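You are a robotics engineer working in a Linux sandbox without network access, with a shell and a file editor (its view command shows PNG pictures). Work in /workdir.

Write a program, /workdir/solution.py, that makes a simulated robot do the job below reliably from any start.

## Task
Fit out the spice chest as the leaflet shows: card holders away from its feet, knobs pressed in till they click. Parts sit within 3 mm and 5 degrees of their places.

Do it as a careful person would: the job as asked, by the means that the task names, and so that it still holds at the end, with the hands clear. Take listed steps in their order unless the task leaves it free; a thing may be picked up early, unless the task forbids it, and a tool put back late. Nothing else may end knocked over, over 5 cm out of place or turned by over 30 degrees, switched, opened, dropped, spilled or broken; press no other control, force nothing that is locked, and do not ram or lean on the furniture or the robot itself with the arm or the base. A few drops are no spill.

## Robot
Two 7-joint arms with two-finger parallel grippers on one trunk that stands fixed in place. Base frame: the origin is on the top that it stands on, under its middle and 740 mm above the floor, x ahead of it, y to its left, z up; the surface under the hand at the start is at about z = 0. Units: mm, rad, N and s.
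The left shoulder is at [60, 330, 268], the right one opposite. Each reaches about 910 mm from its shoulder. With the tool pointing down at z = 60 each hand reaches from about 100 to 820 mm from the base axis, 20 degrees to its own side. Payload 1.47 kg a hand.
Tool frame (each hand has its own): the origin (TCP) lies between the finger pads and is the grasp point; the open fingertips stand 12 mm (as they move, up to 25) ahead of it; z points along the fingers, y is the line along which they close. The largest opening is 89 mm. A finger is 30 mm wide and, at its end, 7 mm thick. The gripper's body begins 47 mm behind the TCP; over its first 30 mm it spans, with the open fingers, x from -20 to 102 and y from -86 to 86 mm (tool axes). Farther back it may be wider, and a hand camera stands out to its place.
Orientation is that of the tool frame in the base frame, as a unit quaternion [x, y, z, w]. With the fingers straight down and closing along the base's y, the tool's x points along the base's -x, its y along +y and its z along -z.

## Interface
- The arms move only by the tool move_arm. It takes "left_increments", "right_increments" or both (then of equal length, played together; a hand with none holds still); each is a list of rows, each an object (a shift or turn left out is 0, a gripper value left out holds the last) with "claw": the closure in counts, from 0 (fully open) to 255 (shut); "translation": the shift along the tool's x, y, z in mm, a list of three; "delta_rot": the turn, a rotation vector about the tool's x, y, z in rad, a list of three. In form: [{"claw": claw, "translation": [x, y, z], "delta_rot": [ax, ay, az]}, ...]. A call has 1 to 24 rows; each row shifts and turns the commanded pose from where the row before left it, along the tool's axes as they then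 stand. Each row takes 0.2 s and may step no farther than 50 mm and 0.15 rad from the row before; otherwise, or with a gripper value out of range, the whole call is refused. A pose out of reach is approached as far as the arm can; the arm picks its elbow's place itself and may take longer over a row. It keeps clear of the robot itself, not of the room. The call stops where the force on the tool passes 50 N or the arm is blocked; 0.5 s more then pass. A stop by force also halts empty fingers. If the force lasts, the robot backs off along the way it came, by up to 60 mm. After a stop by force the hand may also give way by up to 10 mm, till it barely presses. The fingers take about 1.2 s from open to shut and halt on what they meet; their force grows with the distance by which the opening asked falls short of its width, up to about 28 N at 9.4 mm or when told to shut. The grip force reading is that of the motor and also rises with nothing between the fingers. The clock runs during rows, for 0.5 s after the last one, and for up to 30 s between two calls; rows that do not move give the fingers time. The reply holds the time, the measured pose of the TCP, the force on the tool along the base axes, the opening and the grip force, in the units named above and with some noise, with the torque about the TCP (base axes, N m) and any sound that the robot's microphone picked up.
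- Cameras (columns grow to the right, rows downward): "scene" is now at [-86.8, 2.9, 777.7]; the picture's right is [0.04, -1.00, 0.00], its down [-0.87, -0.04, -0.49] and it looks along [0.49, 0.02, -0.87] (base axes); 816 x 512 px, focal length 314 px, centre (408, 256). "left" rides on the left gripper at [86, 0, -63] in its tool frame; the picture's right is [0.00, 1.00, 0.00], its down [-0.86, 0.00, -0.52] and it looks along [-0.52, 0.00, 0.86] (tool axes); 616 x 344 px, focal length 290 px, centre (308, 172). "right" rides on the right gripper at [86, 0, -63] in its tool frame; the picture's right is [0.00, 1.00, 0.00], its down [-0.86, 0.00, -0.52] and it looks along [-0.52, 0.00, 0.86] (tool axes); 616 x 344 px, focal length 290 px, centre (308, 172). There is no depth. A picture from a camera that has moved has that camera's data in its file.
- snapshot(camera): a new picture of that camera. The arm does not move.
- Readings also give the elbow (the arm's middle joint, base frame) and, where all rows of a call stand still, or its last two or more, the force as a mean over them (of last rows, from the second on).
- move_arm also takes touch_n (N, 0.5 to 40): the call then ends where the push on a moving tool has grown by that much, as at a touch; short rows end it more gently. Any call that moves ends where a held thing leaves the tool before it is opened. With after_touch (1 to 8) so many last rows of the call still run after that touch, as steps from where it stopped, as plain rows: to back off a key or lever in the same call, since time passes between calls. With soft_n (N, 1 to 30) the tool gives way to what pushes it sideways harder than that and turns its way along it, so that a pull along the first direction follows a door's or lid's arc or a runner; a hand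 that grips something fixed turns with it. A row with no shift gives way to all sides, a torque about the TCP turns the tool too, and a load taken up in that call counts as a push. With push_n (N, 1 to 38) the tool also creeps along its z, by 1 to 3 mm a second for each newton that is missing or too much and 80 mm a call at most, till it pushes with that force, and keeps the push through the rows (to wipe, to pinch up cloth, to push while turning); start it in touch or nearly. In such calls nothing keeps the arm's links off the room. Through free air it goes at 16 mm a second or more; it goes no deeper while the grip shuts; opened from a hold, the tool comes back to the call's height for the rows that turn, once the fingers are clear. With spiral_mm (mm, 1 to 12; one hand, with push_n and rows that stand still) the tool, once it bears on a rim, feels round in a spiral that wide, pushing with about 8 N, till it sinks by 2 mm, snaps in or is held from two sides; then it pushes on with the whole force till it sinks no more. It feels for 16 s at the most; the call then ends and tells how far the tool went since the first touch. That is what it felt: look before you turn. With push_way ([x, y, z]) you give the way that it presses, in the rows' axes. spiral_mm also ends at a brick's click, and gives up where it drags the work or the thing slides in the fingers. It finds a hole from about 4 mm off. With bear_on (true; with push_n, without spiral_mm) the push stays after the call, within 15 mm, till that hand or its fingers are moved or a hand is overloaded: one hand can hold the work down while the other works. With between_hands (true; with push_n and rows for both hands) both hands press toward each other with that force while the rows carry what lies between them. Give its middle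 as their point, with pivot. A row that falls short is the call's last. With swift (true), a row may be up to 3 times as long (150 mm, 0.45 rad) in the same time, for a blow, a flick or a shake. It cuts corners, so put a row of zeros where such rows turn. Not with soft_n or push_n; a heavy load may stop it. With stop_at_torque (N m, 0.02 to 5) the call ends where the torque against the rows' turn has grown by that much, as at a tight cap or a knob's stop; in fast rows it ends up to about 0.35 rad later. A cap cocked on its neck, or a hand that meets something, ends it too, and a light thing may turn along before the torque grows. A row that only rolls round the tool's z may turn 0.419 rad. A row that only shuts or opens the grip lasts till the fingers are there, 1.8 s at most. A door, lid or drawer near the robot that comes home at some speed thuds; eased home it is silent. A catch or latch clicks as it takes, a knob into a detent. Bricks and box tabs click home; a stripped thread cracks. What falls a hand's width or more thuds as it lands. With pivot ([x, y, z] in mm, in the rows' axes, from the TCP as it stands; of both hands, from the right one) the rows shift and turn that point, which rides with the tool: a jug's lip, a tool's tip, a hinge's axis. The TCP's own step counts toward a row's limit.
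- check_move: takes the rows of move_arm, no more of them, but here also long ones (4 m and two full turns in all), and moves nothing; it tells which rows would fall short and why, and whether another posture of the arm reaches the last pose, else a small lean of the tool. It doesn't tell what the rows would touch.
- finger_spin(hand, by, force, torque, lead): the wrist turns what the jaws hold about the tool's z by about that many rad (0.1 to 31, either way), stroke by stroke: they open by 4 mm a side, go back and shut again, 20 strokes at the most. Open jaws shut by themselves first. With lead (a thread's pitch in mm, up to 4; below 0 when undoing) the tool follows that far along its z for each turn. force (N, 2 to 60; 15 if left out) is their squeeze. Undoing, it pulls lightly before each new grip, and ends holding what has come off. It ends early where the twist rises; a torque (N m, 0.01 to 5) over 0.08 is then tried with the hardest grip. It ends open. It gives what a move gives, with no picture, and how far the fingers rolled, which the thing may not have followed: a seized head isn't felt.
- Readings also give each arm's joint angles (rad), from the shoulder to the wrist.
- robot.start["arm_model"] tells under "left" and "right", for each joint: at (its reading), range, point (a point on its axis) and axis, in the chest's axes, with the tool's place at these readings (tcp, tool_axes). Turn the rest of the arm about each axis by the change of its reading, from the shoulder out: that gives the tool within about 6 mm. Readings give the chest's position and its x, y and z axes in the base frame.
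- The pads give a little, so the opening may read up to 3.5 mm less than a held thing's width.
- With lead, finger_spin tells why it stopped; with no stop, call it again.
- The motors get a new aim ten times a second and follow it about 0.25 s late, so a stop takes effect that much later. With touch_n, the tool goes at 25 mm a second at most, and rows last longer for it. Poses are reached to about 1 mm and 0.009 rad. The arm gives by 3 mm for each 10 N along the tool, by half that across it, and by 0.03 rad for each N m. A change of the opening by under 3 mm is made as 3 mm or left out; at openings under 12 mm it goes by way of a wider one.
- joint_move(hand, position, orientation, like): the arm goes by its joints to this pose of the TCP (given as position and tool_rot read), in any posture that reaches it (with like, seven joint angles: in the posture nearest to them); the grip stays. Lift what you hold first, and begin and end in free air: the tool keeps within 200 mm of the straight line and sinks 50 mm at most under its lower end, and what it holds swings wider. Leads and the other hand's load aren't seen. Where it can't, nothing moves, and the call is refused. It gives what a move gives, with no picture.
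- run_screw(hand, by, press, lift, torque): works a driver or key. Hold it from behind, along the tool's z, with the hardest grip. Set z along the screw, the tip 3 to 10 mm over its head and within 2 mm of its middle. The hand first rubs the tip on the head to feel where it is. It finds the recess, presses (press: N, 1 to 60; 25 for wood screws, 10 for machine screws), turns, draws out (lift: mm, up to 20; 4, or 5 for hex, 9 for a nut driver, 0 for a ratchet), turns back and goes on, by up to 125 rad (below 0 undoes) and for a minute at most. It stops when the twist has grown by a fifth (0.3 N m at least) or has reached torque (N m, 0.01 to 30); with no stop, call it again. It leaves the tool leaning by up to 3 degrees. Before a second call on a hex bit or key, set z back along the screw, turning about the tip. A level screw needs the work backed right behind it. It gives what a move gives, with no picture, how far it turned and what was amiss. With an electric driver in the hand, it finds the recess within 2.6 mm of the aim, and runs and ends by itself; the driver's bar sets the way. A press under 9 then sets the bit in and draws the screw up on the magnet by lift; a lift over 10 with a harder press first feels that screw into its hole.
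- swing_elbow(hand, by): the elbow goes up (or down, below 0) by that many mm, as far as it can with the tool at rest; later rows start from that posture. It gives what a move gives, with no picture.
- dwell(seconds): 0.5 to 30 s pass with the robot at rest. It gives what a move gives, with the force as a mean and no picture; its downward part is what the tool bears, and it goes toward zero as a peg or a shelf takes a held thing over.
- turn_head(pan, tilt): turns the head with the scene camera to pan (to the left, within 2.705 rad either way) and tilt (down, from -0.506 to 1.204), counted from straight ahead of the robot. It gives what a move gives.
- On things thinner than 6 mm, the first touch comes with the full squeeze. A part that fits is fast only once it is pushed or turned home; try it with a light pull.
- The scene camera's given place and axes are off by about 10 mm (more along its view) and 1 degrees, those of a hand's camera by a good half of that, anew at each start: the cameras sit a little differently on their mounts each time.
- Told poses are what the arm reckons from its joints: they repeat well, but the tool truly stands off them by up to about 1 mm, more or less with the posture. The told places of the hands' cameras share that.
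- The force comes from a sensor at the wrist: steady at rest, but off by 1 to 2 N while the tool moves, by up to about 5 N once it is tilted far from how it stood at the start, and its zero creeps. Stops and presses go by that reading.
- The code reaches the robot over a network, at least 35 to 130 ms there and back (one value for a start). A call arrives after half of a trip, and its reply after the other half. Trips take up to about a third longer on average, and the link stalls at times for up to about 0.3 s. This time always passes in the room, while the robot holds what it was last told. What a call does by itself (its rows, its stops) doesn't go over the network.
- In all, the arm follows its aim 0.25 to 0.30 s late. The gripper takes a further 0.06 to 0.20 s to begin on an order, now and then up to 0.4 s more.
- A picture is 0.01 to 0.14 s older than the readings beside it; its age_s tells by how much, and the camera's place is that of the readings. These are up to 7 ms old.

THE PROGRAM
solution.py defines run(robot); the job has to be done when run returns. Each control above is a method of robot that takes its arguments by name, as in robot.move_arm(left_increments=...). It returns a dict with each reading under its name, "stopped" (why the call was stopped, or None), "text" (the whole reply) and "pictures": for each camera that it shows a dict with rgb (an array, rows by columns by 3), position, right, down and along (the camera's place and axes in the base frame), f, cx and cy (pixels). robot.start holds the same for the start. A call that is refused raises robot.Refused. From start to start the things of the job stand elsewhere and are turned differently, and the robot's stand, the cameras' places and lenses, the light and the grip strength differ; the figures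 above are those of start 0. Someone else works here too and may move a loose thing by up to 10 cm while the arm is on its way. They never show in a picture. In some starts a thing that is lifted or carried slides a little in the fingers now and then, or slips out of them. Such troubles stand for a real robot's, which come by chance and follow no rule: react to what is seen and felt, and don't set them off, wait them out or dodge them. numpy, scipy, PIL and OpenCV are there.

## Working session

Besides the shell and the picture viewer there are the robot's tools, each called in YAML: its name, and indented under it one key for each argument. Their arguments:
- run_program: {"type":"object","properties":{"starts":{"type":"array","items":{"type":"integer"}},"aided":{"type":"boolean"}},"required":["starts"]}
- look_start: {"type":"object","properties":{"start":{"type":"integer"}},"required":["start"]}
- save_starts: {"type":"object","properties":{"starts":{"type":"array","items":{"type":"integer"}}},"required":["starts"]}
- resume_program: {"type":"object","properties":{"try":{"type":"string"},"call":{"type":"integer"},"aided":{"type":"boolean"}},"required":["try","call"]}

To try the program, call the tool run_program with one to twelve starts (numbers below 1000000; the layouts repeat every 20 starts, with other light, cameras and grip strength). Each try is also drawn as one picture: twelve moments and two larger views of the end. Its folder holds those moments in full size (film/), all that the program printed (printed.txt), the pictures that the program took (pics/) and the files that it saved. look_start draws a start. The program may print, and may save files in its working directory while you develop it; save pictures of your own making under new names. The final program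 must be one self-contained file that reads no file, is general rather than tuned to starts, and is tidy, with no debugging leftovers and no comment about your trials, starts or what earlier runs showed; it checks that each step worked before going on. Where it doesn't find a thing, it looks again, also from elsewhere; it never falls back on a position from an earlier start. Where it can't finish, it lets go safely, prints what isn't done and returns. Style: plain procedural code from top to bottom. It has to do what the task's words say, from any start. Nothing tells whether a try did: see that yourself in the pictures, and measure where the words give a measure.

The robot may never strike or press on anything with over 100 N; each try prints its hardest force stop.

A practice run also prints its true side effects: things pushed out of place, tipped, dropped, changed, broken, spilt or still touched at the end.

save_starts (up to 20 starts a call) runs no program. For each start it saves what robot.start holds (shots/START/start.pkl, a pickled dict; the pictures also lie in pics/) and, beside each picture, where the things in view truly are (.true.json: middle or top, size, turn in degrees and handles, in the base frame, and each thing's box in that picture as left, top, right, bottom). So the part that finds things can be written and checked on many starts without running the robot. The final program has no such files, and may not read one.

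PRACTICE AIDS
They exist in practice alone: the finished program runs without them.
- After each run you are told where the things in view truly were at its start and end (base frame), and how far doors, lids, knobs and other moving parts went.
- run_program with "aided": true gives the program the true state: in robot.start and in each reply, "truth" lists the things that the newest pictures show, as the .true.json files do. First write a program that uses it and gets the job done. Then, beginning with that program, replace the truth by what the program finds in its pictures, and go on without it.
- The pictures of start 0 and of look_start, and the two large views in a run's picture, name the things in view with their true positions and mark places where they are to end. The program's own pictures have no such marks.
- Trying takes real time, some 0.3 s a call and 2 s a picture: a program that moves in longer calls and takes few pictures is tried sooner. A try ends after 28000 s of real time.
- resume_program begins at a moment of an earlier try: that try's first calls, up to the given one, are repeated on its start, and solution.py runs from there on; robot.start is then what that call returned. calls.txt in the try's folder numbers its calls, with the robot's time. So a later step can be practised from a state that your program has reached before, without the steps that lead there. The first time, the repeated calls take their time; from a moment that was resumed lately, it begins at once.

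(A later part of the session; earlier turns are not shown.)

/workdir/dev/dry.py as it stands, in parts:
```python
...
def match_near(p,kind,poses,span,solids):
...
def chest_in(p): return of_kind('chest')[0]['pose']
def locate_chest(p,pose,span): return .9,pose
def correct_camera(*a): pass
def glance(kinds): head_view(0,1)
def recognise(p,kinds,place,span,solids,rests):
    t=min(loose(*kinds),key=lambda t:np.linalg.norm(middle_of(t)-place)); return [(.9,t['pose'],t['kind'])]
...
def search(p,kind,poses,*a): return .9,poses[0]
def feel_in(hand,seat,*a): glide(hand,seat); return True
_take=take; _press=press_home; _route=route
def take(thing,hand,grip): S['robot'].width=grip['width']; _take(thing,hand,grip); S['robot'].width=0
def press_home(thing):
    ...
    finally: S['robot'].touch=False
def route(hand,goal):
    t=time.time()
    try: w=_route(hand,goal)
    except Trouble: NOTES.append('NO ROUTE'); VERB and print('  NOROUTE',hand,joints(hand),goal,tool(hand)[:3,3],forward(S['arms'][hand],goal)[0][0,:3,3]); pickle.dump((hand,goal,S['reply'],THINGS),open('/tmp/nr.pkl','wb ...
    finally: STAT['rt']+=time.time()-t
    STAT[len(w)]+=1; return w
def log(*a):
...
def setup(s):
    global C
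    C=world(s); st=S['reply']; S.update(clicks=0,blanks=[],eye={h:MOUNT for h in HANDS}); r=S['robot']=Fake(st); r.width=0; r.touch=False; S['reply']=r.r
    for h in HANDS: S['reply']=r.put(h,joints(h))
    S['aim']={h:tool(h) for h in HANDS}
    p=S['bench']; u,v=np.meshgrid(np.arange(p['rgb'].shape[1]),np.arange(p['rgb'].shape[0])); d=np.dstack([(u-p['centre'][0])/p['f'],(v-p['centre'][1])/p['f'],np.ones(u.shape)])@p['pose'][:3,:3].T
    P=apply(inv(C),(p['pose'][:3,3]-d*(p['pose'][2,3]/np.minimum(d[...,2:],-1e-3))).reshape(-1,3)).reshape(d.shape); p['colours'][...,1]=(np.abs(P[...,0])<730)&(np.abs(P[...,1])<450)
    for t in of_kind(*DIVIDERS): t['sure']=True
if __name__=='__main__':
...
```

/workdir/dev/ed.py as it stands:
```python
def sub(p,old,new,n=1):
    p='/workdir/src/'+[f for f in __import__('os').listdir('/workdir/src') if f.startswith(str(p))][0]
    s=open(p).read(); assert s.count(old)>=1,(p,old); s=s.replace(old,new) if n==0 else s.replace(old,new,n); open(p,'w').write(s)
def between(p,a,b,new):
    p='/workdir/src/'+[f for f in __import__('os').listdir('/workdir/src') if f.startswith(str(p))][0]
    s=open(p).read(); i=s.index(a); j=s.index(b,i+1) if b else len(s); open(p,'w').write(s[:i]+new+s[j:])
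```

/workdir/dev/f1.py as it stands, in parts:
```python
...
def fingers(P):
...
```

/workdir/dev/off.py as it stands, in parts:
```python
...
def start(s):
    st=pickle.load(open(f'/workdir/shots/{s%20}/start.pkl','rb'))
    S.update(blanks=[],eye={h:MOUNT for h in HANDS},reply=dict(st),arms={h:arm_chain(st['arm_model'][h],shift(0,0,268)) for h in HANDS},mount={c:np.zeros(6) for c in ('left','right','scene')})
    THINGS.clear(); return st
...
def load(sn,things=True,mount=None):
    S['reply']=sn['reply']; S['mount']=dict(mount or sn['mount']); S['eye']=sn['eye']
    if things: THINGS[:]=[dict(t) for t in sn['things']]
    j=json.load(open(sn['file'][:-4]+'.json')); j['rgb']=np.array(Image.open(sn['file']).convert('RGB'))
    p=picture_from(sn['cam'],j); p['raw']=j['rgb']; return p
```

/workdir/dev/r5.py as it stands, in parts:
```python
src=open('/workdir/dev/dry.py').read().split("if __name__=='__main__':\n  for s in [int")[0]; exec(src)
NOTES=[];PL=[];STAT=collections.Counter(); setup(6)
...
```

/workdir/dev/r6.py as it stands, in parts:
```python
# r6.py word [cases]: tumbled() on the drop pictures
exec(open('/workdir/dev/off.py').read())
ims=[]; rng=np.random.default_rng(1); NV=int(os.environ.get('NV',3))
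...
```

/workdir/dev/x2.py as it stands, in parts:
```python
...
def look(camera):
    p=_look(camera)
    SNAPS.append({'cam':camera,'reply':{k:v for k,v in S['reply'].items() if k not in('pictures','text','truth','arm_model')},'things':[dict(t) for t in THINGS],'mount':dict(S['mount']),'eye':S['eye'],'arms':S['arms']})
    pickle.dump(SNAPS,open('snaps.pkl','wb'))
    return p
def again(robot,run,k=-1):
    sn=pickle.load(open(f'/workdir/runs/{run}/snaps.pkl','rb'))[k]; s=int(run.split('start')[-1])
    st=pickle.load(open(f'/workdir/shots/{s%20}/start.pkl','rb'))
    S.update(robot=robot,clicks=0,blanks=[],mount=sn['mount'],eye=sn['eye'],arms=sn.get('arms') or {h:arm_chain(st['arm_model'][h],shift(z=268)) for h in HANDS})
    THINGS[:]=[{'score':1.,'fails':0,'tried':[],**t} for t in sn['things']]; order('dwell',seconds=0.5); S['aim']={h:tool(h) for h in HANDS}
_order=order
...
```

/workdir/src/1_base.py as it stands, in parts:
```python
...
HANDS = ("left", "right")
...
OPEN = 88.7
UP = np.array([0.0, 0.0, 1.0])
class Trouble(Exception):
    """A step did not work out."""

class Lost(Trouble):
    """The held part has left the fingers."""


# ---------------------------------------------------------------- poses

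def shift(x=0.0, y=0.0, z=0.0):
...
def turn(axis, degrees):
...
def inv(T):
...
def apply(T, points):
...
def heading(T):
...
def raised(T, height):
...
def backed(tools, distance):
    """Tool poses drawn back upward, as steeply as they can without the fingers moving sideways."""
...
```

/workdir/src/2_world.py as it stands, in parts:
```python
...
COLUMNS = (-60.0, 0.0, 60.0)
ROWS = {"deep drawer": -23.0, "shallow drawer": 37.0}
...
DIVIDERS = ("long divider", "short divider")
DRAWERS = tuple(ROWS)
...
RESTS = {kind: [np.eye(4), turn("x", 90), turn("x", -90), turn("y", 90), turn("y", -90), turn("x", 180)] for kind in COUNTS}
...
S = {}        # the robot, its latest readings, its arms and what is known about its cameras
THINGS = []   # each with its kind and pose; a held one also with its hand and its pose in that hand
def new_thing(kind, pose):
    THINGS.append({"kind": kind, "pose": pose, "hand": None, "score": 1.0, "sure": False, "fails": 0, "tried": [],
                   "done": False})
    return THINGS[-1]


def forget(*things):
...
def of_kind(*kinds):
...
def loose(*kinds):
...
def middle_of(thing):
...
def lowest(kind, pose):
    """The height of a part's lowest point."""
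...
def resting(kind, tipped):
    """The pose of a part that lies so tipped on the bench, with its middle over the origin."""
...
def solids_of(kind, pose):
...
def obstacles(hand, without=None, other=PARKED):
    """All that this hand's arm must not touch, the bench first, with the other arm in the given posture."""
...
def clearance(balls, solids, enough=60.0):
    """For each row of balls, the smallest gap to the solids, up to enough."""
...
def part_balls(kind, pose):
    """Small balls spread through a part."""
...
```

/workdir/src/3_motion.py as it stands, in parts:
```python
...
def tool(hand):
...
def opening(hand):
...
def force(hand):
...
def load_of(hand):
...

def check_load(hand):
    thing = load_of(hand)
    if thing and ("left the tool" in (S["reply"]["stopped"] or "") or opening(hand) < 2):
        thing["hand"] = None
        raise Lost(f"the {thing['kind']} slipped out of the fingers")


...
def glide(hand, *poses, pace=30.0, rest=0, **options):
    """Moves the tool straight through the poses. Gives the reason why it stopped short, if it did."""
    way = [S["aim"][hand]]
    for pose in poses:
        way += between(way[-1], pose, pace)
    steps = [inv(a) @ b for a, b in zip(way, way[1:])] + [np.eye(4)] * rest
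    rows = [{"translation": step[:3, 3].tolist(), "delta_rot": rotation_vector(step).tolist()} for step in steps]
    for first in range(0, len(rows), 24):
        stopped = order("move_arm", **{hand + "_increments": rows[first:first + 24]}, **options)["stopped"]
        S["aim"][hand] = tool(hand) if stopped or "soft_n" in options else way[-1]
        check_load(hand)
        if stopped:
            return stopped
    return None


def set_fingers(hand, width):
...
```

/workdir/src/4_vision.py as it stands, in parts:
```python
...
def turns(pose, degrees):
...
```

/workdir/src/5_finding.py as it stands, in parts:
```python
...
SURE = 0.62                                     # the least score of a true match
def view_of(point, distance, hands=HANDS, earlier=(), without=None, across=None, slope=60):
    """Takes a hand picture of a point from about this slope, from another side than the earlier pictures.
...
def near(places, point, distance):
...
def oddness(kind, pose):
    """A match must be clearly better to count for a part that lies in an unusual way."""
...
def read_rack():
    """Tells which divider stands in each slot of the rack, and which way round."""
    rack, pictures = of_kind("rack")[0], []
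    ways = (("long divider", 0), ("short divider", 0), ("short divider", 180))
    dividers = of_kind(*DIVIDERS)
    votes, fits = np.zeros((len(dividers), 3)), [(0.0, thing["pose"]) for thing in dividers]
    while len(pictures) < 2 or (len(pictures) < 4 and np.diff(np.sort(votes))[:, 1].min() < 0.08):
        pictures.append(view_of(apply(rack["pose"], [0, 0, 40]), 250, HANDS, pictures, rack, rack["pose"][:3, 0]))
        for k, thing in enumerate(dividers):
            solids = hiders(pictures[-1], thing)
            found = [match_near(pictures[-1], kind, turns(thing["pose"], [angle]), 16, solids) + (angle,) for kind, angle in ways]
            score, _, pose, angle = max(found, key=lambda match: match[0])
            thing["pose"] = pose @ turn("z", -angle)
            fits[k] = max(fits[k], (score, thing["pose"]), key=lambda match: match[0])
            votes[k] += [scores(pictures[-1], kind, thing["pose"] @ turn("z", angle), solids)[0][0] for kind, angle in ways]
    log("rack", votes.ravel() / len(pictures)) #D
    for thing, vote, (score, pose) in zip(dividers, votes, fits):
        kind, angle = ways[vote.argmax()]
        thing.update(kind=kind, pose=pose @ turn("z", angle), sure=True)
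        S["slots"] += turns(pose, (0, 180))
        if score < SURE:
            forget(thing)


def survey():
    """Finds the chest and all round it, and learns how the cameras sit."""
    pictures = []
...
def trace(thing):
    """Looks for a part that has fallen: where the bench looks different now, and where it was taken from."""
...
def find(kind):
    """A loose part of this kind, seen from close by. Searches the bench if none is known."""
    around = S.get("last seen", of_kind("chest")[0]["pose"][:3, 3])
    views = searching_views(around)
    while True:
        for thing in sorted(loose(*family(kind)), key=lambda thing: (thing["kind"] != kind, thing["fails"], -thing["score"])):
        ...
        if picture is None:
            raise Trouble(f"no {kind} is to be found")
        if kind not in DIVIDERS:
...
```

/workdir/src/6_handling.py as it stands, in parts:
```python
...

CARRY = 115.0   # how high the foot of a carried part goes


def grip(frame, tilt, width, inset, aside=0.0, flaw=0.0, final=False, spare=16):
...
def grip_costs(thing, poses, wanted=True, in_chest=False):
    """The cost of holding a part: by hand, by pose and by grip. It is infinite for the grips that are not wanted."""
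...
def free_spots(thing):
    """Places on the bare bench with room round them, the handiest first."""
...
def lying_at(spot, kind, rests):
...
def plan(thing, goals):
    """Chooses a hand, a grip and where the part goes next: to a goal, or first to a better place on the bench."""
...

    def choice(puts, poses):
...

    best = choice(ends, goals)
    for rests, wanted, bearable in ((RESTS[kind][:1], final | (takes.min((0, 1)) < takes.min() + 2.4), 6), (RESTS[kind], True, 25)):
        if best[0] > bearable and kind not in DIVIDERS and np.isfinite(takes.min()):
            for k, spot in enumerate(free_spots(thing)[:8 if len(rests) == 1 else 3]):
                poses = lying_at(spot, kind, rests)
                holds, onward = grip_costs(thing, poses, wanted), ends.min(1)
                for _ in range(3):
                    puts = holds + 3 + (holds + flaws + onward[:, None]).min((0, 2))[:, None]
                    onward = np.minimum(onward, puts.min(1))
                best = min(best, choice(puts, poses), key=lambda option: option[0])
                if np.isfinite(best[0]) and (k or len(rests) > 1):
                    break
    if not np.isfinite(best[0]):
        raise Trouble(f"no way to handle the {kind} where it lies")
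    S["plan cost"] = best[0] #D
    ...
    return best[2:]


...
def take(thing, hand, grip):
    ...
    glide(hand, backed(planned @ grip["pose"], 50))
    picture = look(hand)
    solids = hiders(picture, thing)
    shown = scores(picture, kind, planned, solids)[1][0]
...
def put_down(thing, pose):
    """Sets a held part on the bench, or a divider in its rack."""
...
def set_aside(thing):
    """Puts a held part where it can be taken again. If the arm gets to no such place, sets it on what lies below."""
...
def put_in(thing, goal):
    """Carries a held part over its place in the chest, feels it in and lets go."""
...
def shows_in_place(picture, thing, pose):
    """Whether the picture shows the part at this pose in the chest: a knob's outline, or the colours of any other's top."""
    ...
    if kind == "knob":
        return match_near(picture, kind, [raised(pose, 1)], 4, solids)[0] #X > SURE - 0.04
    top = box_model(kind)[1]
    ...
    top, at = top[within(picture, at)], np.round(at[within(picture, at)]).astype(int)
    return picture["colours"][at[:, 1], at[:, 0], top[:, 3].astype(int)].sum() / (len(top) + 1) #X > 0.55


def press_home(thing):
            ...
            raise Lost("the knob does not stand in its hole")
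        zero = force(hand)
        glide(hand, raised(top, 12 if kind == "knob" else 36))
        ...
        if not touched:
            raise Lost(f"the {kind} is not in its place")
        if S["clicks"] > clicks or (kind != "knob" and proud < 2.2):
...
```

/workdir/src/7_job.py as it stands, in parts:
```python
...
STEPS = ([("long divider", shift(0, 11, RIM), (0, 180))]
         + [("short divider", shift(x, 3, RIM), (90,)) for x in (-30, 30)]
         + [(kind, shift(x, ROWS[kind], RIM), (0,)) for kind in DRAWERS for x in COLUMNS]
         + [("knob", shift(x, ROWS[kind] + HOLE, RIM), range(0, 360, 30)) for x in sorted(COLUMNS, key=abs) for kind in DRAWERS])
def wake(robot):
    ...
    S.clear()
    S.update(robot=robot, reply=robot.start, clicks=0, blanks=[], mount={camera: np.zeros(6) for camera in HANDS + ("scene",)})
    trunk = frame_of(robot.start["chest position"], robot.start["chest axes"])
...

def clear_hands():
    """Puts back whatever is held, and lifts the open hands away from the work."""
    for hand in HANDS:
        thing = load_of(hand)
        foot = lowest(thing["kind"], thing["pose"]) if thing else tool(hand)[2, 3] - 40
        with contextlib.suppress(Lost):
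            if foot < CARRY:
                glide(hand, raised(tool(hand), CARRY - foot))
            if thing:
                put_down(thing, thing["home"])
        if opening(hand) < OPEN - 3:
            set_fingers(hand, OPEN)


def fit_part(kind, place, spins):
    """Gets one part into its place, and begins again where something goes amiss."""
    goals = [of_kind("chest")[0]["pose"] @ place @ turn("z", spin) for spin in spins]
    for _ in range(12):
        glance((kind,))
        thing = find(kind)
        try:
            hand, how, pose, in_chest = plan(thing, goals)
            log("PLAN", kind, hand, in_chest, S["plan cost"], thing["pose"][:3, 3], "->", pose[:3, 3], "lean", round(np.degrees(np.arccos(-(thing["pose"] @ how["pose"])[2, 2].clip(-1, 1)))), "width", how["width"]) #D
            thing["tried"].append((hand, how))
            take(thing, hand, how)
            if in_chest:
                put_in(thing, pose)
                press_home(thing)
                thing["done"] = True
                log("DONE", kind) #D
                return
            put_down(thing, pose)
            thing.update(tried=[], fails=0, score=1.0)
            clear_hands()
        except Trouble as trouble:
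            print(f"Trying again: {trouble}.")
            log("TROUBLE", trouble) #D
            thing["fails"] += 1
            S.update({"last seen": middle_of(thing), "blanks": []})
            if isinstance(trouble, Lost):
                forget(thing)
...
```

```bash
cd /workdir && cat > /tmp/e3.py <<'EOF'
exec(open('/workdir/dev/ed.py').read())
sub(6,'solids)[0] #X > SURE - 0.04','solids)[0] > SURE - 0.02')
sub(6,'.sum() / (len(top) + 1) #X > 0.55','.sum() > 0.5 * len(top)')
between(6,'''        picture = look(hand)
        score, shown, pose = match_near(picture, kind, [raised(thing["pose"], 1)]''','''        zero = force(hand)''','''        if kind == "knob" and not shows_in_place(look(hand), thing, thing["pose"]):
            lose(thing, "does not stand in its hole")
''')
sub(6,'raise Lost(f"the {kind} is not in its place")','lose(thing, "is not in its place")')
sub(3,'''def check_load(hand):''','''def lose(thing, how):
    thing.update(hand=None, fell=True)
    raise Trouble(f"the {thing['kind']} {how}")


def check_load(hand):''')
sub(3,'''        thing["hand"] = None
        raise Lost(f"the {thing['kind']} slipped out of the fingers")''','''        lose(thing, "slipped out of the fingers")''')
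sub(1,'''class Lost(Trouble):
    """The held part has left the fingers."""


''','')
sub(2,'''"fails": 0, "tried": [],
                   "done": False})''','''"fails": 0, "tried": [],
                   "fell": False, "done": False})''')
sub(5,'''    """A loose part of this kind, seen from close by. Searches the bench if none is known."""''','''    """A loose part of this kind, seen from close by. Searches the bench if none is known, and gives None if that fails."""''')
sub(5,'''            raise Trouble(f"no {kind} is to be found")''','''            return None''')
sub(7,'clicks=0, blanks=[], mount={camera: np.zeros(6) for camera in HANDS + ("scene",)})','clicks=0, blanks=[], slots=[])\n    S["mount"] = {camera: np.zeros(6) for camera in HANDS + ("scene",)}')
between(7,'def clear_hands','def run','''def clear_hands():
    """Sets aside whatever is held, and lifts the open hands away from the work."""
    for hand in HANDS:
        for _ in range(3):
            thing = load_of(hand)
            foot = lowest(thing["kind"], thing["pose"]) if thing else tool(hand)[2, 3] - 40
            with contextlib.suppress(Trouble):
                if foot < CARRY - 2:
                    glide(hand, backed(tool(hand), CARRY - foot))
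                if thing:
                    set_aside(thing)
        if opening(hand) < OPEN - 3 and not load_of(hand):
            set_fingers(hand, OPEN)


def recover(thing, goal):
    """Finds out where a part is after something went amiss with it. Tells if it is in its place after all."""
    S.update({"last seen": middle_of(thing), "blanks": []})
    if near([thing["pose"][:3, 3]], goal[:3, 3], 40) and shows_in_place(view_of(goal[:3, 3], 230, without=thing), thing, goal):
        thing.update(pose=goal, fell=False)
        return True
    if thing["fell"]:
        trace(thing)
    return False


def move_on(thing, goals):
    """Brings a loose part into the chest, or first to a better place on the bench. Tells if it is in."""
    hand, how, pose, in_chest = plan(thing, goals)
    log("PLAN", thing["kind"], hand, in_chest, S["plan cost"], thing["pose"][:3, 3], thing["pose"][2, :3], "->", pose[:3, 3], pose[2, :3], "lean", round(np.degrees(np.arccos(-(thing["pose"] @ how["pose"])[2, 2].clip(-1, 1)))), "width", how["width"]) #D
    take(thing, hand, how)
    if in_chest:
        put_in(thing, pose)
    else:
        put_down(thing, pose)
        thing.update(tried=[], fails=0, score=1.0)
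        clear_hands()
    return in_chest


def fit_part(kind, place, spins):
    """Gets one part into its place, and begins again where something goes amiss."""
    goals, amiss = [of_kind("chest")[0]["pose"] @ place @ turn("z", spin) for spin in spins], None
    for _ in range(14):
        thing, amiss = amiss, None
        try:
            placed = thing and recover(thing, goals[0])
            if not placed:
                glance(kind)
                thing = find(kind)
                if not thing:
                    break
                thing["sure"] = False
                placed = move_on(thing, goals)
            if placed:
                press_home(thing)
                thing["done"] = True
                log("DONE", kind) #D
                return
        except Trouble as trouble:
            print(f"Trying again: {trouble}.")
            log("TROUBLE", trouble) #D
            clear_hands()
            if thing:
                thing["fails"] += 1
                amiss = thing
    raise Trouble(f"no {kind} could be brought into its place")


''')
EOF
python3 /tmp/e3.py
python3 - <<'EOF'
import re
p='/workdir/dev/x2.py'; s=open(p).read()
s=s.replace("clicks=0,blanks=[],","clicks=0,blanks=[],slots=sn.get('slots',[]),").replace("'tried':[],**t}","'fell':False,**t,'tried':[]}").replace("'arms':S['arms']})","'arms':S['arms'],'slots':S['slots']})")
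open(p,'w').write(s)
p='/workdir/dev/off.py'; s=open(p).read()
s=s.replace("S.update(blanks=[],","S.update(blanks=[],slots=[],").replace("THINGS[:]=[dict(t) for t in sn['things']]","THINGS[:]=[{'fell':False,**t,'tried':[]} for t in sn['things']]")
open(p,'w').write(s)
p='/workdir/dev/dry.py'; s=open(p).read()
s=s.replace("def locate_chest(p,pose,span)","def locate_chest(p,pose)").replace("def recognise(p,kinds,place,span,solids,rests)","def recognise(p,kinds,place,span,solids,rests=None)")
s=s.replace("def route(hand,goal):","def route(hand,goal,attempt):").replace("_route(hand,goal)","_route(hand,goal,attempt)")
s=s.replace("def feel_in(","def shows_in_place(*a): return True\ndef oddness(*a): return 0\ndef feel_in(")
s=s.replace("    for t in of_kind(*DIVIDERS): t['sure']=True","    for t in of_kind(*DIVIDERS): t['sure']=True; S['slots']+=turns(t['pose'],(0,180))")
open(p,'w').write(s)
EOF
(python3 dev/dry.py 0 2 4 6 & python3 dev/dry.py 1 3 5 7; wait) 2>&1 | cut -c1-330
```

```text
1 -135 22s 496 calls {'rt': 3, 2: 97, 3: 13} lL0 sL0 sL0 dL1 dR0 dL0 sL0 sL0 sR0 kR*7 kR1 kL*6 kL1 kL1 kL1 kL1 kL*5 kR1 {}
0 -135 23s 514 calls {'rt': 4, 2: 99, 3: 14} lL0 sL0 sL0 dL2 dR1 dR1 sL0 sL0 sR0 kR*5 kR1 kR*5 kR1 kL1 kR*8 kR1 kL1 kR*5 kR1 {}
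3 0 24s 533 calls {'rt': 3, 2: 106, 3: 10} lR1 sR1 sR1 dL0 dL*5 dL0 dL*6 dL0 sR0 sL1 sL1 kR1 kL*5 kL1 kL*9 kL1 kL1 kR*5 kR1 kR6 {}
2 0 28s 605 calls {'rt': 3, 2: 120, 3: 12} lR1 sR1 sR1 dL0 dL0 dL*5 dL0 sL1 sR*5 sL0 sL*5 sL0 kL*5 kL1 kR1 kL*5 kL1 kR*5 kL1 kL*5 kL1 kL*8 kR1 {}
5 -135 25s 531 calls {'rt': 6, 2: 92, 3: 24, 4: 1} lL0 sL0 sL0 dR3 dL1 dR0 sL1 sR*6 sL0 sR1 kR5 kR2 kR*5 kR1 kR*8 kL1 kR*8 kL1 kR2 {}
4 -135 19s 457 calls {'rt': 4, 2: 91, 3: 11} lL0 sL0 sL0 dL0 dR0 dL2 sL0 sL0 sR0 kL1 kL1 kR1 kL1 kL*7 kR1 kR1 {}
7 0 22s 510 calls {'rt': 3, 2: 103, 3: 10} lR1 sR1 sR1 dL0 dR0 dR*5 dL0 sL1 sL0 sR1 kR1 kL1 kL*5 kL1 kL*5 kL1 kL*8 kR1 kR1 {}
6 -90 25s 562 calls {'rt': 4, 2: 113, 3: 14} lL4 sL4 sL4 dL3 dL5 dL*5 dR1 sL2 sR0 sR0 kR0 kL*10 kL1 kL*8 kL1 kR1 kL*5 kL1 kL1 {}
```

```bash
cd /workdir && cat > /tmp/e4.py <<'EOF'
exec(open('/workdir/dev/ed.py').read())
sub(3,'''    thing.update(hand=None, fell=True)
''','''    thing.update(hand=None, fell=True)
    forget(thing)
''')
sub(5,'''    forget(thing)
    glance(kind)''','''    glance(kind)''')
sub(7,'''        thing.update(pose=goal, fell=False)
        return True
    if thing["fell"]:
        trace(thing)
    return False''','''        forget(thing)
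        return new_thing(thing["kind"], goal, home=thing["home"])
    if thing["fell"]:
        trace(thing)
    return None''')
sub(7,'''"""Finds out where a part is after something went amiss with it. Tells if it is in its place after all."""''','''"""Finds out where a part is after something went amiss with it. Gives it if it is in its place after all."""''')
sub(7,'''        thing, amiss = amiss, None
        try:
            placed = thing and recover(thing, goals[0])
            if not placed:
                glance(kind)
                thing = find(kind)
                if not thing:
                    break
                thing["sure"] = False
                placed = move_on(thing, goals)
            if placed:
                press_home(thing)
                thing["done"] = True
                log("DONE", kind) #D
                return
''','''        thing, amiss = amiss, None
        try:
            thing = thing and recover(thing, goals[0])
            if not thing:
                glance(kind)
                thing = find(kind)
                if not thing:
                    break
                if not move_on(thing, goals):
                    continue
            press_home(thing)
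            thing["done"] = True
            log("DONE", kind) #D
            return
''')
sub(7,'''    hand, how, pose, in_chest = plan(thing, goals)
''','''    thing["sure"] = False
    hand, how, pose, in_chest = plan(thing, goals)
''')
sub(7,'new_thing(thing["kind"], goal, home=thing["home"])','new_thing(thing["kind"], goal)')
sub(2,'''    THINGS.append({"kind": kind, "pose": pose, "hand": None, "score": 1.0, "sure": False, "fails": 0, "tried": [],
                   "fell": False, "done": False})''','''    THINGS.append({"kind": kind, "pose": pose, "home": pose, "hand": None, "score": 1.0, "sure": False, "fails": 0,
                   "tried": [], "fell": False, "done": False})''')
EOF
python3 /tmp/e4.py
cat > dev/mc.py <<'EOF'
# mc.py drawer|knob SEED N: plan feasibility for fallen parts
exec(open('/workdir/dev/dry.py').read().split("if __name__")[0])
what=sys.argv[1]; rng=np.random.default_rng(int(sys.argv[2])); NOTES=[];PL=[];STAT=collections.Counter(); res=collections.Counter()
for n in range(int(sys.argv[3])):
    s=int(rng.integers(20)); setup(s)
    for t in of_kind(*DIVIDERS): forget(t)
    if what=='knob':
        for t in of_kind(*DRAWERS): forget(t)
        for k in DRAWERS:
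            for x in COLUMNS: new_thing(k,C@shift(x,ROWS[k],80))['done']=True
    L=loose('knob') if what=='knob' else loose(*DRAWERS); th=L[rng.integers(len(L))]; kind=th['kind']
    for t in L:
        if t is not th and (what=='knob' or t['kind']==kind or t['kind']=='deep drawer'): forget(t)
    o=middle_of(th)*[1,1,0]
    while True:
        a=rng.uniform(0,6.3); base=o if rng.random()<0.7 else o+(C[:3,3]-o)*rng.random()
        c=base+rng.uniform(20,140)*np.array([np.cos(a),np.sin(a),0]); r=int(rng.random()<0.12) if what=='knob' else rng.integers(6)
        fl=80 if what=='knob' and (np.abs(apply(inv(C),c)[:2])<[85,55]).all() else 0
        P=shift(*c[:2],fl)@turn('z',rng.uniform(0,360))@resting(kind,RESTS[kind][r]); lc=apply(inv(C),c)
        if abs(lc[0])<700 and -430<lc[1]<400 and clearance(part_balls(kind,P)[None],obstacles('left',th)[1:])[0]>(1.5 if what=='knob' else 0) or fl: break
    th['pose']=P; st=[x for x in STEPS if x[0]==kind]; st=st[rng.integers(len(st))]; goals=[C@st[1]@turn('z',x) for x in st[2]]; t0=time.time(); seq=[]
    try:
        for m in range(6):
            hand,how,pose,inc=plan(th,goals); seq.append('%s%.0f'%(hand[0],S['plan cost']))
            if inc: break
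            th['pose']=pose
        res[m+1]+=1
        if m>2: print('LONG',s,r,c.round(),seq)
    except Trouble:
        res['fail']+=1; sh=min(np.linalg.norm(c[:2]-a['shoulder'][:2]) for a in S['arms'].values())
        near_=min(((clearance(part_balls(kind,P)[None],solids_of(t['kind'],t['pose']),200)[0],t['kind']) for t in THINGS if t is not th))
        print('FAIL',s,'rest',r,'B',c.round()[:2],'C',lc.round()[:2],'yaw',round(heading(inv(C)@P)),'shoulder %.0f'%sh,'gap %.0f %s'%near_,seq,flush=True)
    res['t']+=time.time()-t0
print(res)
EOF
(timeout 560 python3 dev/mc.py drawer 1 120 > /tmp/a.txt 2>&1 & timeout 560 python3 dev/mc.py knob 1 200 > /tmp/b.txt 2>&1; wait); cat /tmp/a.txt /tmp/b.txt
```

```text
Traceback (most recent call last):
  File "/workdir/dev/mc.py", line 2, in <module>
    exec(open('/workdir/dev/dry.py').read().split("if __name__")[0])
    ~~~~^^^^^^^^^^^^^^^^^^^^^^^^^^^^^^^^^^^^^^^^^^^^^^^^^^^^^^^^^^^^
  File "<string>", line 2
    src=open('/workdir/dev/t6.py').read().split("
                                                ^
SyntaxError: unterminated string literal (detected at line 2)
Traceback (most recent call last):
  File "/workdir/dev/mc.py", line 2, in <module>
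    exec(open('/workdir/dev/dry.py').read().split("if __name__")[0])
    ~~~~^^^^^^^^^^^^^^^^^^^^^^^^^^^^^^^^^^^^^^^^^^^^^^^^^^^^^^^^^^^^
  File "<string>", line 2
    src=open('/workdir/dev/t6.py').read().split("
                                                ^
SyntaxError: unterminated string literal (detected at line 2)
```

```bash
cd /workdir && sed -i 's/read().split("if __name__")\[0\])/read().rsplit("if __name__",1)[0])/' dev/mc.py && export OMP_NUM_THREADS=1 OPENBLAS_NUM_THREADS=1; (timeout 560 python3 dev/mc.py drawer 1 100 > /tmp/a.txt 2>&1 & timeout 560 python3 dev/mc.py knob 1 200 > /tmp/b.txt 2>&1; wait); cat /tmp/a.txt /tmp/b.txt
```

```text
FAIL 3 rest 3 B [822. 128.] C [422.  90.] yaw -113 shoulder 788 gap 17 shallow drawer []
FAIL 3 rest 2 B [929.  92.] C [529.  54.] yaw 103 shoulder 901 gap 24 knob []
FAIL 7 rest 1 B [932.   2.] C [532. -36.] yaw 7 shoulder 931 gap 131 knob []
FAIL 17 rest 1 B [617. 377.] C [217. 339.] yaw 177 shoulder 559 gap 5 leaflet []
Counter({'t': 293.02212834358215, 2: 44, 3: 41, 1: 11, 'fail': 4})
FAIL 9 rest 1 B [ 220. -122.] C [331. 104.] yaw -134 shoulder 262 gap 2 block []
FAIL 8 rest 1 B [ 404. -332.] C [399. 382.] yaw 145 shoulder 344 gap 17 back board []
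FAIL 19 rest 1 B [262. -44.] C [296.  29.] yaw -163 shoulder 350 gap 78 block []
FAIL 3 rest 1 B [653. 131.] C [253.  93.] yaw 48 shoulder 625 gap 14 block []
FAIL 12 rest 1 B [424. -53.] C [188. 150.] yaw 110 shoulder 457 gap 15 block []
FAIL 2 rest 1 B [921. 182.] C [521. 144.] yaw 111 shoulder 874 gap 124 clutter []
FAIL 1 rest 1 B [319. -86.] C [286.  98.] yaw 94 shoulder 355 gap 10 block []
FAIL 5 rest 1 B [232.  89.] C [173. -36.] yaw -16 shoulder 296 gap 48 chest []
FAIL 3 rest 1 B [544. 161.] C [144. 123.] yaw -8 shoulder 513 gap 50 chest []
FAIL 5 rest 1 B [407.  54.] C [ 73. 112.] yaw 91 shoulder 443 gap 25 chest []
FAIL 14 rest 1 B [543.  38.] C [ 39. 169.] yaw 59 shoulder 564 gap 32 leaflet []
FAIL 14 rest 1 B [ 314. -177.] C [353. 159.] yaw -18 shoulder 297 gap 3 block []
FAIL 18 rest 1 B [254. 150.] C [ 165. -114.] yaw 144 shoulder 265 gap 76 chest []
FAIL 0 rest 1 B [490. -12.] C [112. 167.] yaw 140 shoulder 535 gap 33 leaflet []
FAIL 3 rest 1 B [602.  71.] C [202.  33.] yaw -20 shoulder 601 gap 75 block []
FAIL 8 rest 1 B [ 281. -194.] C [388. 198.] yaw 179 shoulder 260 gap 40 block []
FAIL 12 rest 1 B [221. 248.] C [ 118. -207.] yaw -110 shoulder 181 gap 123 chest []
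FAIL 4 rest 1 B [301.  15.] C [227.  14.] yaw 139 shoulder 396 gap 92 block []
FAIL 11 rest 1 B [347. 234.] C [-53. 196.] yaw 162 shoulder 303 gap 10 leaflet []
FAIL 6 rest 0 B [ 96. 236.] C [  64. -142.] yaw 56 shoulder 100 gap 54 chest []
FAIL 17 rest 1 B [740. 136.] C [340.  98.] yaw -97 shoulder 707 gap 10 block []
FAIL 7 rest 0 B [907. 169.] C [507. 131.] yaw 82 shoulder 862 gap 139 clutter []
FAIL 18 rest 1 B [237. 166.] C [ 165. -138.] yaw -160 shoulder 241 gap 90 chest []
FAIL 5 rest 1 B [ -16. -220.] C [567.   7.] yaw 142 shoulder 133 gap 200 back board []
FAIL 16 rest 1 B [685. 319.] C [285. 281.] yaw -39 shoulder 625 gap 72 block []
FAIL 19 rest 1 B [239. -89.] C [344.  44.] yaw 171 shoulder 300 gap 63 block []
FAIL 17 rest 1 B [735.  86.] C [335.  48.] yaw -142 shoulder 718 gap 59 block []
FAIL 5 rest 1 B [304. -30.] C [206.  99.] yaw 142 shoulder 387 gap 9 block []
FAIL 2 rest 1 B [511. 196.] C [111. 158.] yaw -16 shoulder 471 gap 60 leaflet []
Counter({'t': 350.407723903656, 1: 92, 2: 79, 'fail': 29})
```

```bash
cd /workdir && cat > /tmp/e5.py <<'EOF'
exec(open('/workdir/dev/ed.py').read())
between(6,'    best = choice(ends, goals)','    if not np.isfinite(best[0]):\n        raise Trouble(f"no way','''    best = choice(ends, goals)
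    handy = final | (takes.min((0, 1)) < takes.min() + 2.4)
    for rests, wanted, bearable, height in ((RESTS[kind][:1], handy, 6, 0), (RESTS[kind], True, 25, TOPPLE * (kind == "knob"))):
        if best[0] > bearable and kind not in DIVIDERS and np.isfinite(takes.min()):
            for k, spot in enumerate(free_spots(thing)[:8 if len(rests) == 1 else 4]):
                poses = lying_at(spot + height * UP, kind, rests)
                holds, onward = grip_costs(thing, poses, wanted), ends.min(1)
                for _ in range(3):
                    puts = holds + 3 + (holds + flaws + onward[:, None]).min((0, 2))[:, None]
                    onward = np.minimum(onward, puts.min(1))
                best = min(best, choice(puts, poses), key=lambda option: option[0])
                if np.isfinite(best[0]) and (k or len(rests) > 1):
                    break
''')
sub(6,'''CARRY = 115.0   # how high the foot of a carried part goes
''','''CARRY = 115.0   # how high the foot of a carried part goes
TOPPLE = 15.0   # how far the fingers hold an upturned knob off the bench when they lay it on its side
''')
EOF
python3 /tmp/e5.py; sed -i 's/            th\[.pose.\]=pose/            th["pose"]=raised(pose,-lowest(kind,pose))/' dev/mc.py; export OMP_NUM_THREADS=1 OPENBLAS_NUM_THREADS=1; sed 's/rng.random()<0.12/rng.random()<0.9/' dev/mc.py > /tmp/mc2.py;  (timeout 560 python3 /tmp/mc2.py knob 2 40 > /tmp/a.txt 2>&1 & timeout 560 python3 dev/mc.py knob 3 150 > /tmp/b.txt 2>&1; wait); cat /tmp/a.txt /tmp/b.txt
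```

```text
LONG 16 1 [711. 115.   0.] ['l11', 'l11', 'l11', 'l11', 'l11', 'l11']
LONG 1 1 [ 256. -141.    0.] ['l12', 'r12', 'r12', 'r12', 'r12', 'r12']
LONG 18 1 [263. 132.   0.] ['r12', 'l12', 'l12', 'l12', 'l12', 'l12']
FAIL 13 rest 1 B [325. 145.] C [118. -61.] yaw -156 shoulder 323 gap 10 chest []
LONG 10 1 [250. 134.   0.] ['r11', 'l11', 'l11', 'l11', 'l11', 'l11']
FAIL 10 rest 0 B [760. 209.] C [360. 171.] yaw 49 shoulder 711 gap 5 block []
LONG 5 1 [113. -46.   0.] ['l14', 'l14', 'l14', 'l14', 'l14', 'l14']
LONG 12 1 [215.  57.   0.] ['r12', 'r12', 'r12', 'r12', 'r12', 'r12']
LONG 11 1 [593. 216.   0.] ['l11', 'l11', 'l11', 'l11', 'l11', 'l11']
LONG 0 1 [ 408. -220.    0.] ['l12', 'r12', 'r12', 'r12', 'r12', 'r12']
LONG 16 1 [327. 233.   0.] ['r11', 'l11', 'l11', 'l11', 'l11', 'l11']
LONG 17 1 [684. 109.   0.] ['l11', 'l11', 'l11', 'l11', 'l11', 'l11']
LONG 12 1 [ 288. -296.    0.] ['l12', 'r12', 'r12', 'r12', 'r12', 'r12']
FAIL 16 rest 0 B [922.  90.] C [522.  52.] yaw 141 shoulder 895 gap 183 block []
LONG 2 1 [578.  65.   0.] ['l11', 'l11', 'l11', 'l11', 'l11', 'l11']
LONG 19 1 [334.  80.   0.] ['r12', 'l12', 'l12', 'l12', 'l12', 'l12']
LONG 17 1 [690. 310.   0.] ['l11', 'l11', 'l11', 'l11', 'l11', 'l11']
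LONG 16 1 [565. 116.   0.] ['l11', 'l11', 'l11', 'l11', 'l11', 'l11']
LONG 18 1 [ 94. -72.   0.] ['l12', 'l12', 'l12', 'l12', 'l12', 'l12']
LONG 8 1 [ 475. -175.    0.] ['l12', 'r12', 'r12', 'r12', 'r12', 'r12']
FAIL 6 rest 0 B [ 33. 251.] C [  49. -205.] yaw -107 shoulder 84 gap 103 chest []
LONG 16 1 [741. 126.   0.] ['l11', 'l11', 'l11', 'l11', 'l11', 'l11']
Counter({'t': 451.8958349227905, 1: 69, 2: 63, 6: 15, 'fail': 3})
```

```bash
cd /workdir && cat > /tmp/e6.py <<'EOF'
exec(open('/workdir/dev/ed.py').read())
between(6,'    for rests, wanted, bearable, height in','                best = min(best, choice','''    for rests, wanted, bearable in ((RESTS[kind][:1], handy, 6), (RESTS[kind], True, 25)):
        if best[0] > bearable and kind not in DIVIDERS and np.isfinite(takes.min()):
            for k, spot in enumerate(free_spots(thing)[:8 if len(rests) == 1 else 4]):
                poses, onward = lying_at(spot, kind, rests), ends.min(1)
                lays = holds = grip_costs(thing, poses, wanted)
                if kind == "knob" and thing["pose"][2, 2] < -0.9:
                    lays = np.minimum(holds, 4 + grip_costs(thing, raised(poses, TOPPLE), wanted))
                for _ in range(3):
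                    puts = lays + 3 + (holds + flaws + onward[:, None]).min((0, 2))[:, None]
                    onward = np.minimum(onward, puts.min(1))
''')
EOF
python3 /tmp/e6.py; export OMP_NUM_THREADS=1 OPENBLAS_NUM_THREADS=1;  (timeout 400 python3 -u /tmp/mc2.py knob 2 40 > /tmp/a.txt 2>&1 & timeout 400 python3 -u dev/mc.py knob 4 150 > /tmp/b.txt 2>&1; wait); cat /tmp/a.txt /tmp/b.txt
```

```text
FAIL 13 rest 1 B [325. 145.] C [118. -61.] yaw -156 shoulder 323 gap 10 chest []
FAIL 9 rest 1 B [512. 186.] C [-94.  93.] yaw 92 shoulder 474 gap 6 chest []
Counter({'t': 266.6476571559906, 2: 29, 3: 6, 1: 3, 'fail': 2})
FAIL 15 rest 0 B [476.  68.] C [ 65. 101.] yaw 104 shoulder 492 gap 2 chest []
FAIL 7 rest 0 B [902. 100.] C [502.  62.] yaw -8 shoulder 873 gap 150 block []
FAIL 0 rest 0 B [578. 175.] C [-83.  97.] yaw 8 shoulder 541 gap 9 chest []
FAIL 3 rest 0 B [884.  42.] C [484.   4.] yaw 84 shoulder 873 gap 172 block []
Counter({'t': 234.00019788742065, 1: 81, 2: 63, 'fail': 4, 3: 2})
```

```bash
cd /workdir && python3 dev/build.py dev/x2.py && cat dev/lg.sh
```

```text
1913 lines
#!/bin/bash
# lg.sh RUN from to : log lines in a time window
awk -v a=${2:-0} -v b=${3:-99999} '$1>=a && $1<=b' /workdir/runs/$1/log.txt | grep -v "press \[\|in place\|seated\|gripped\|table at" | cut -c1-${W:-170}
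```

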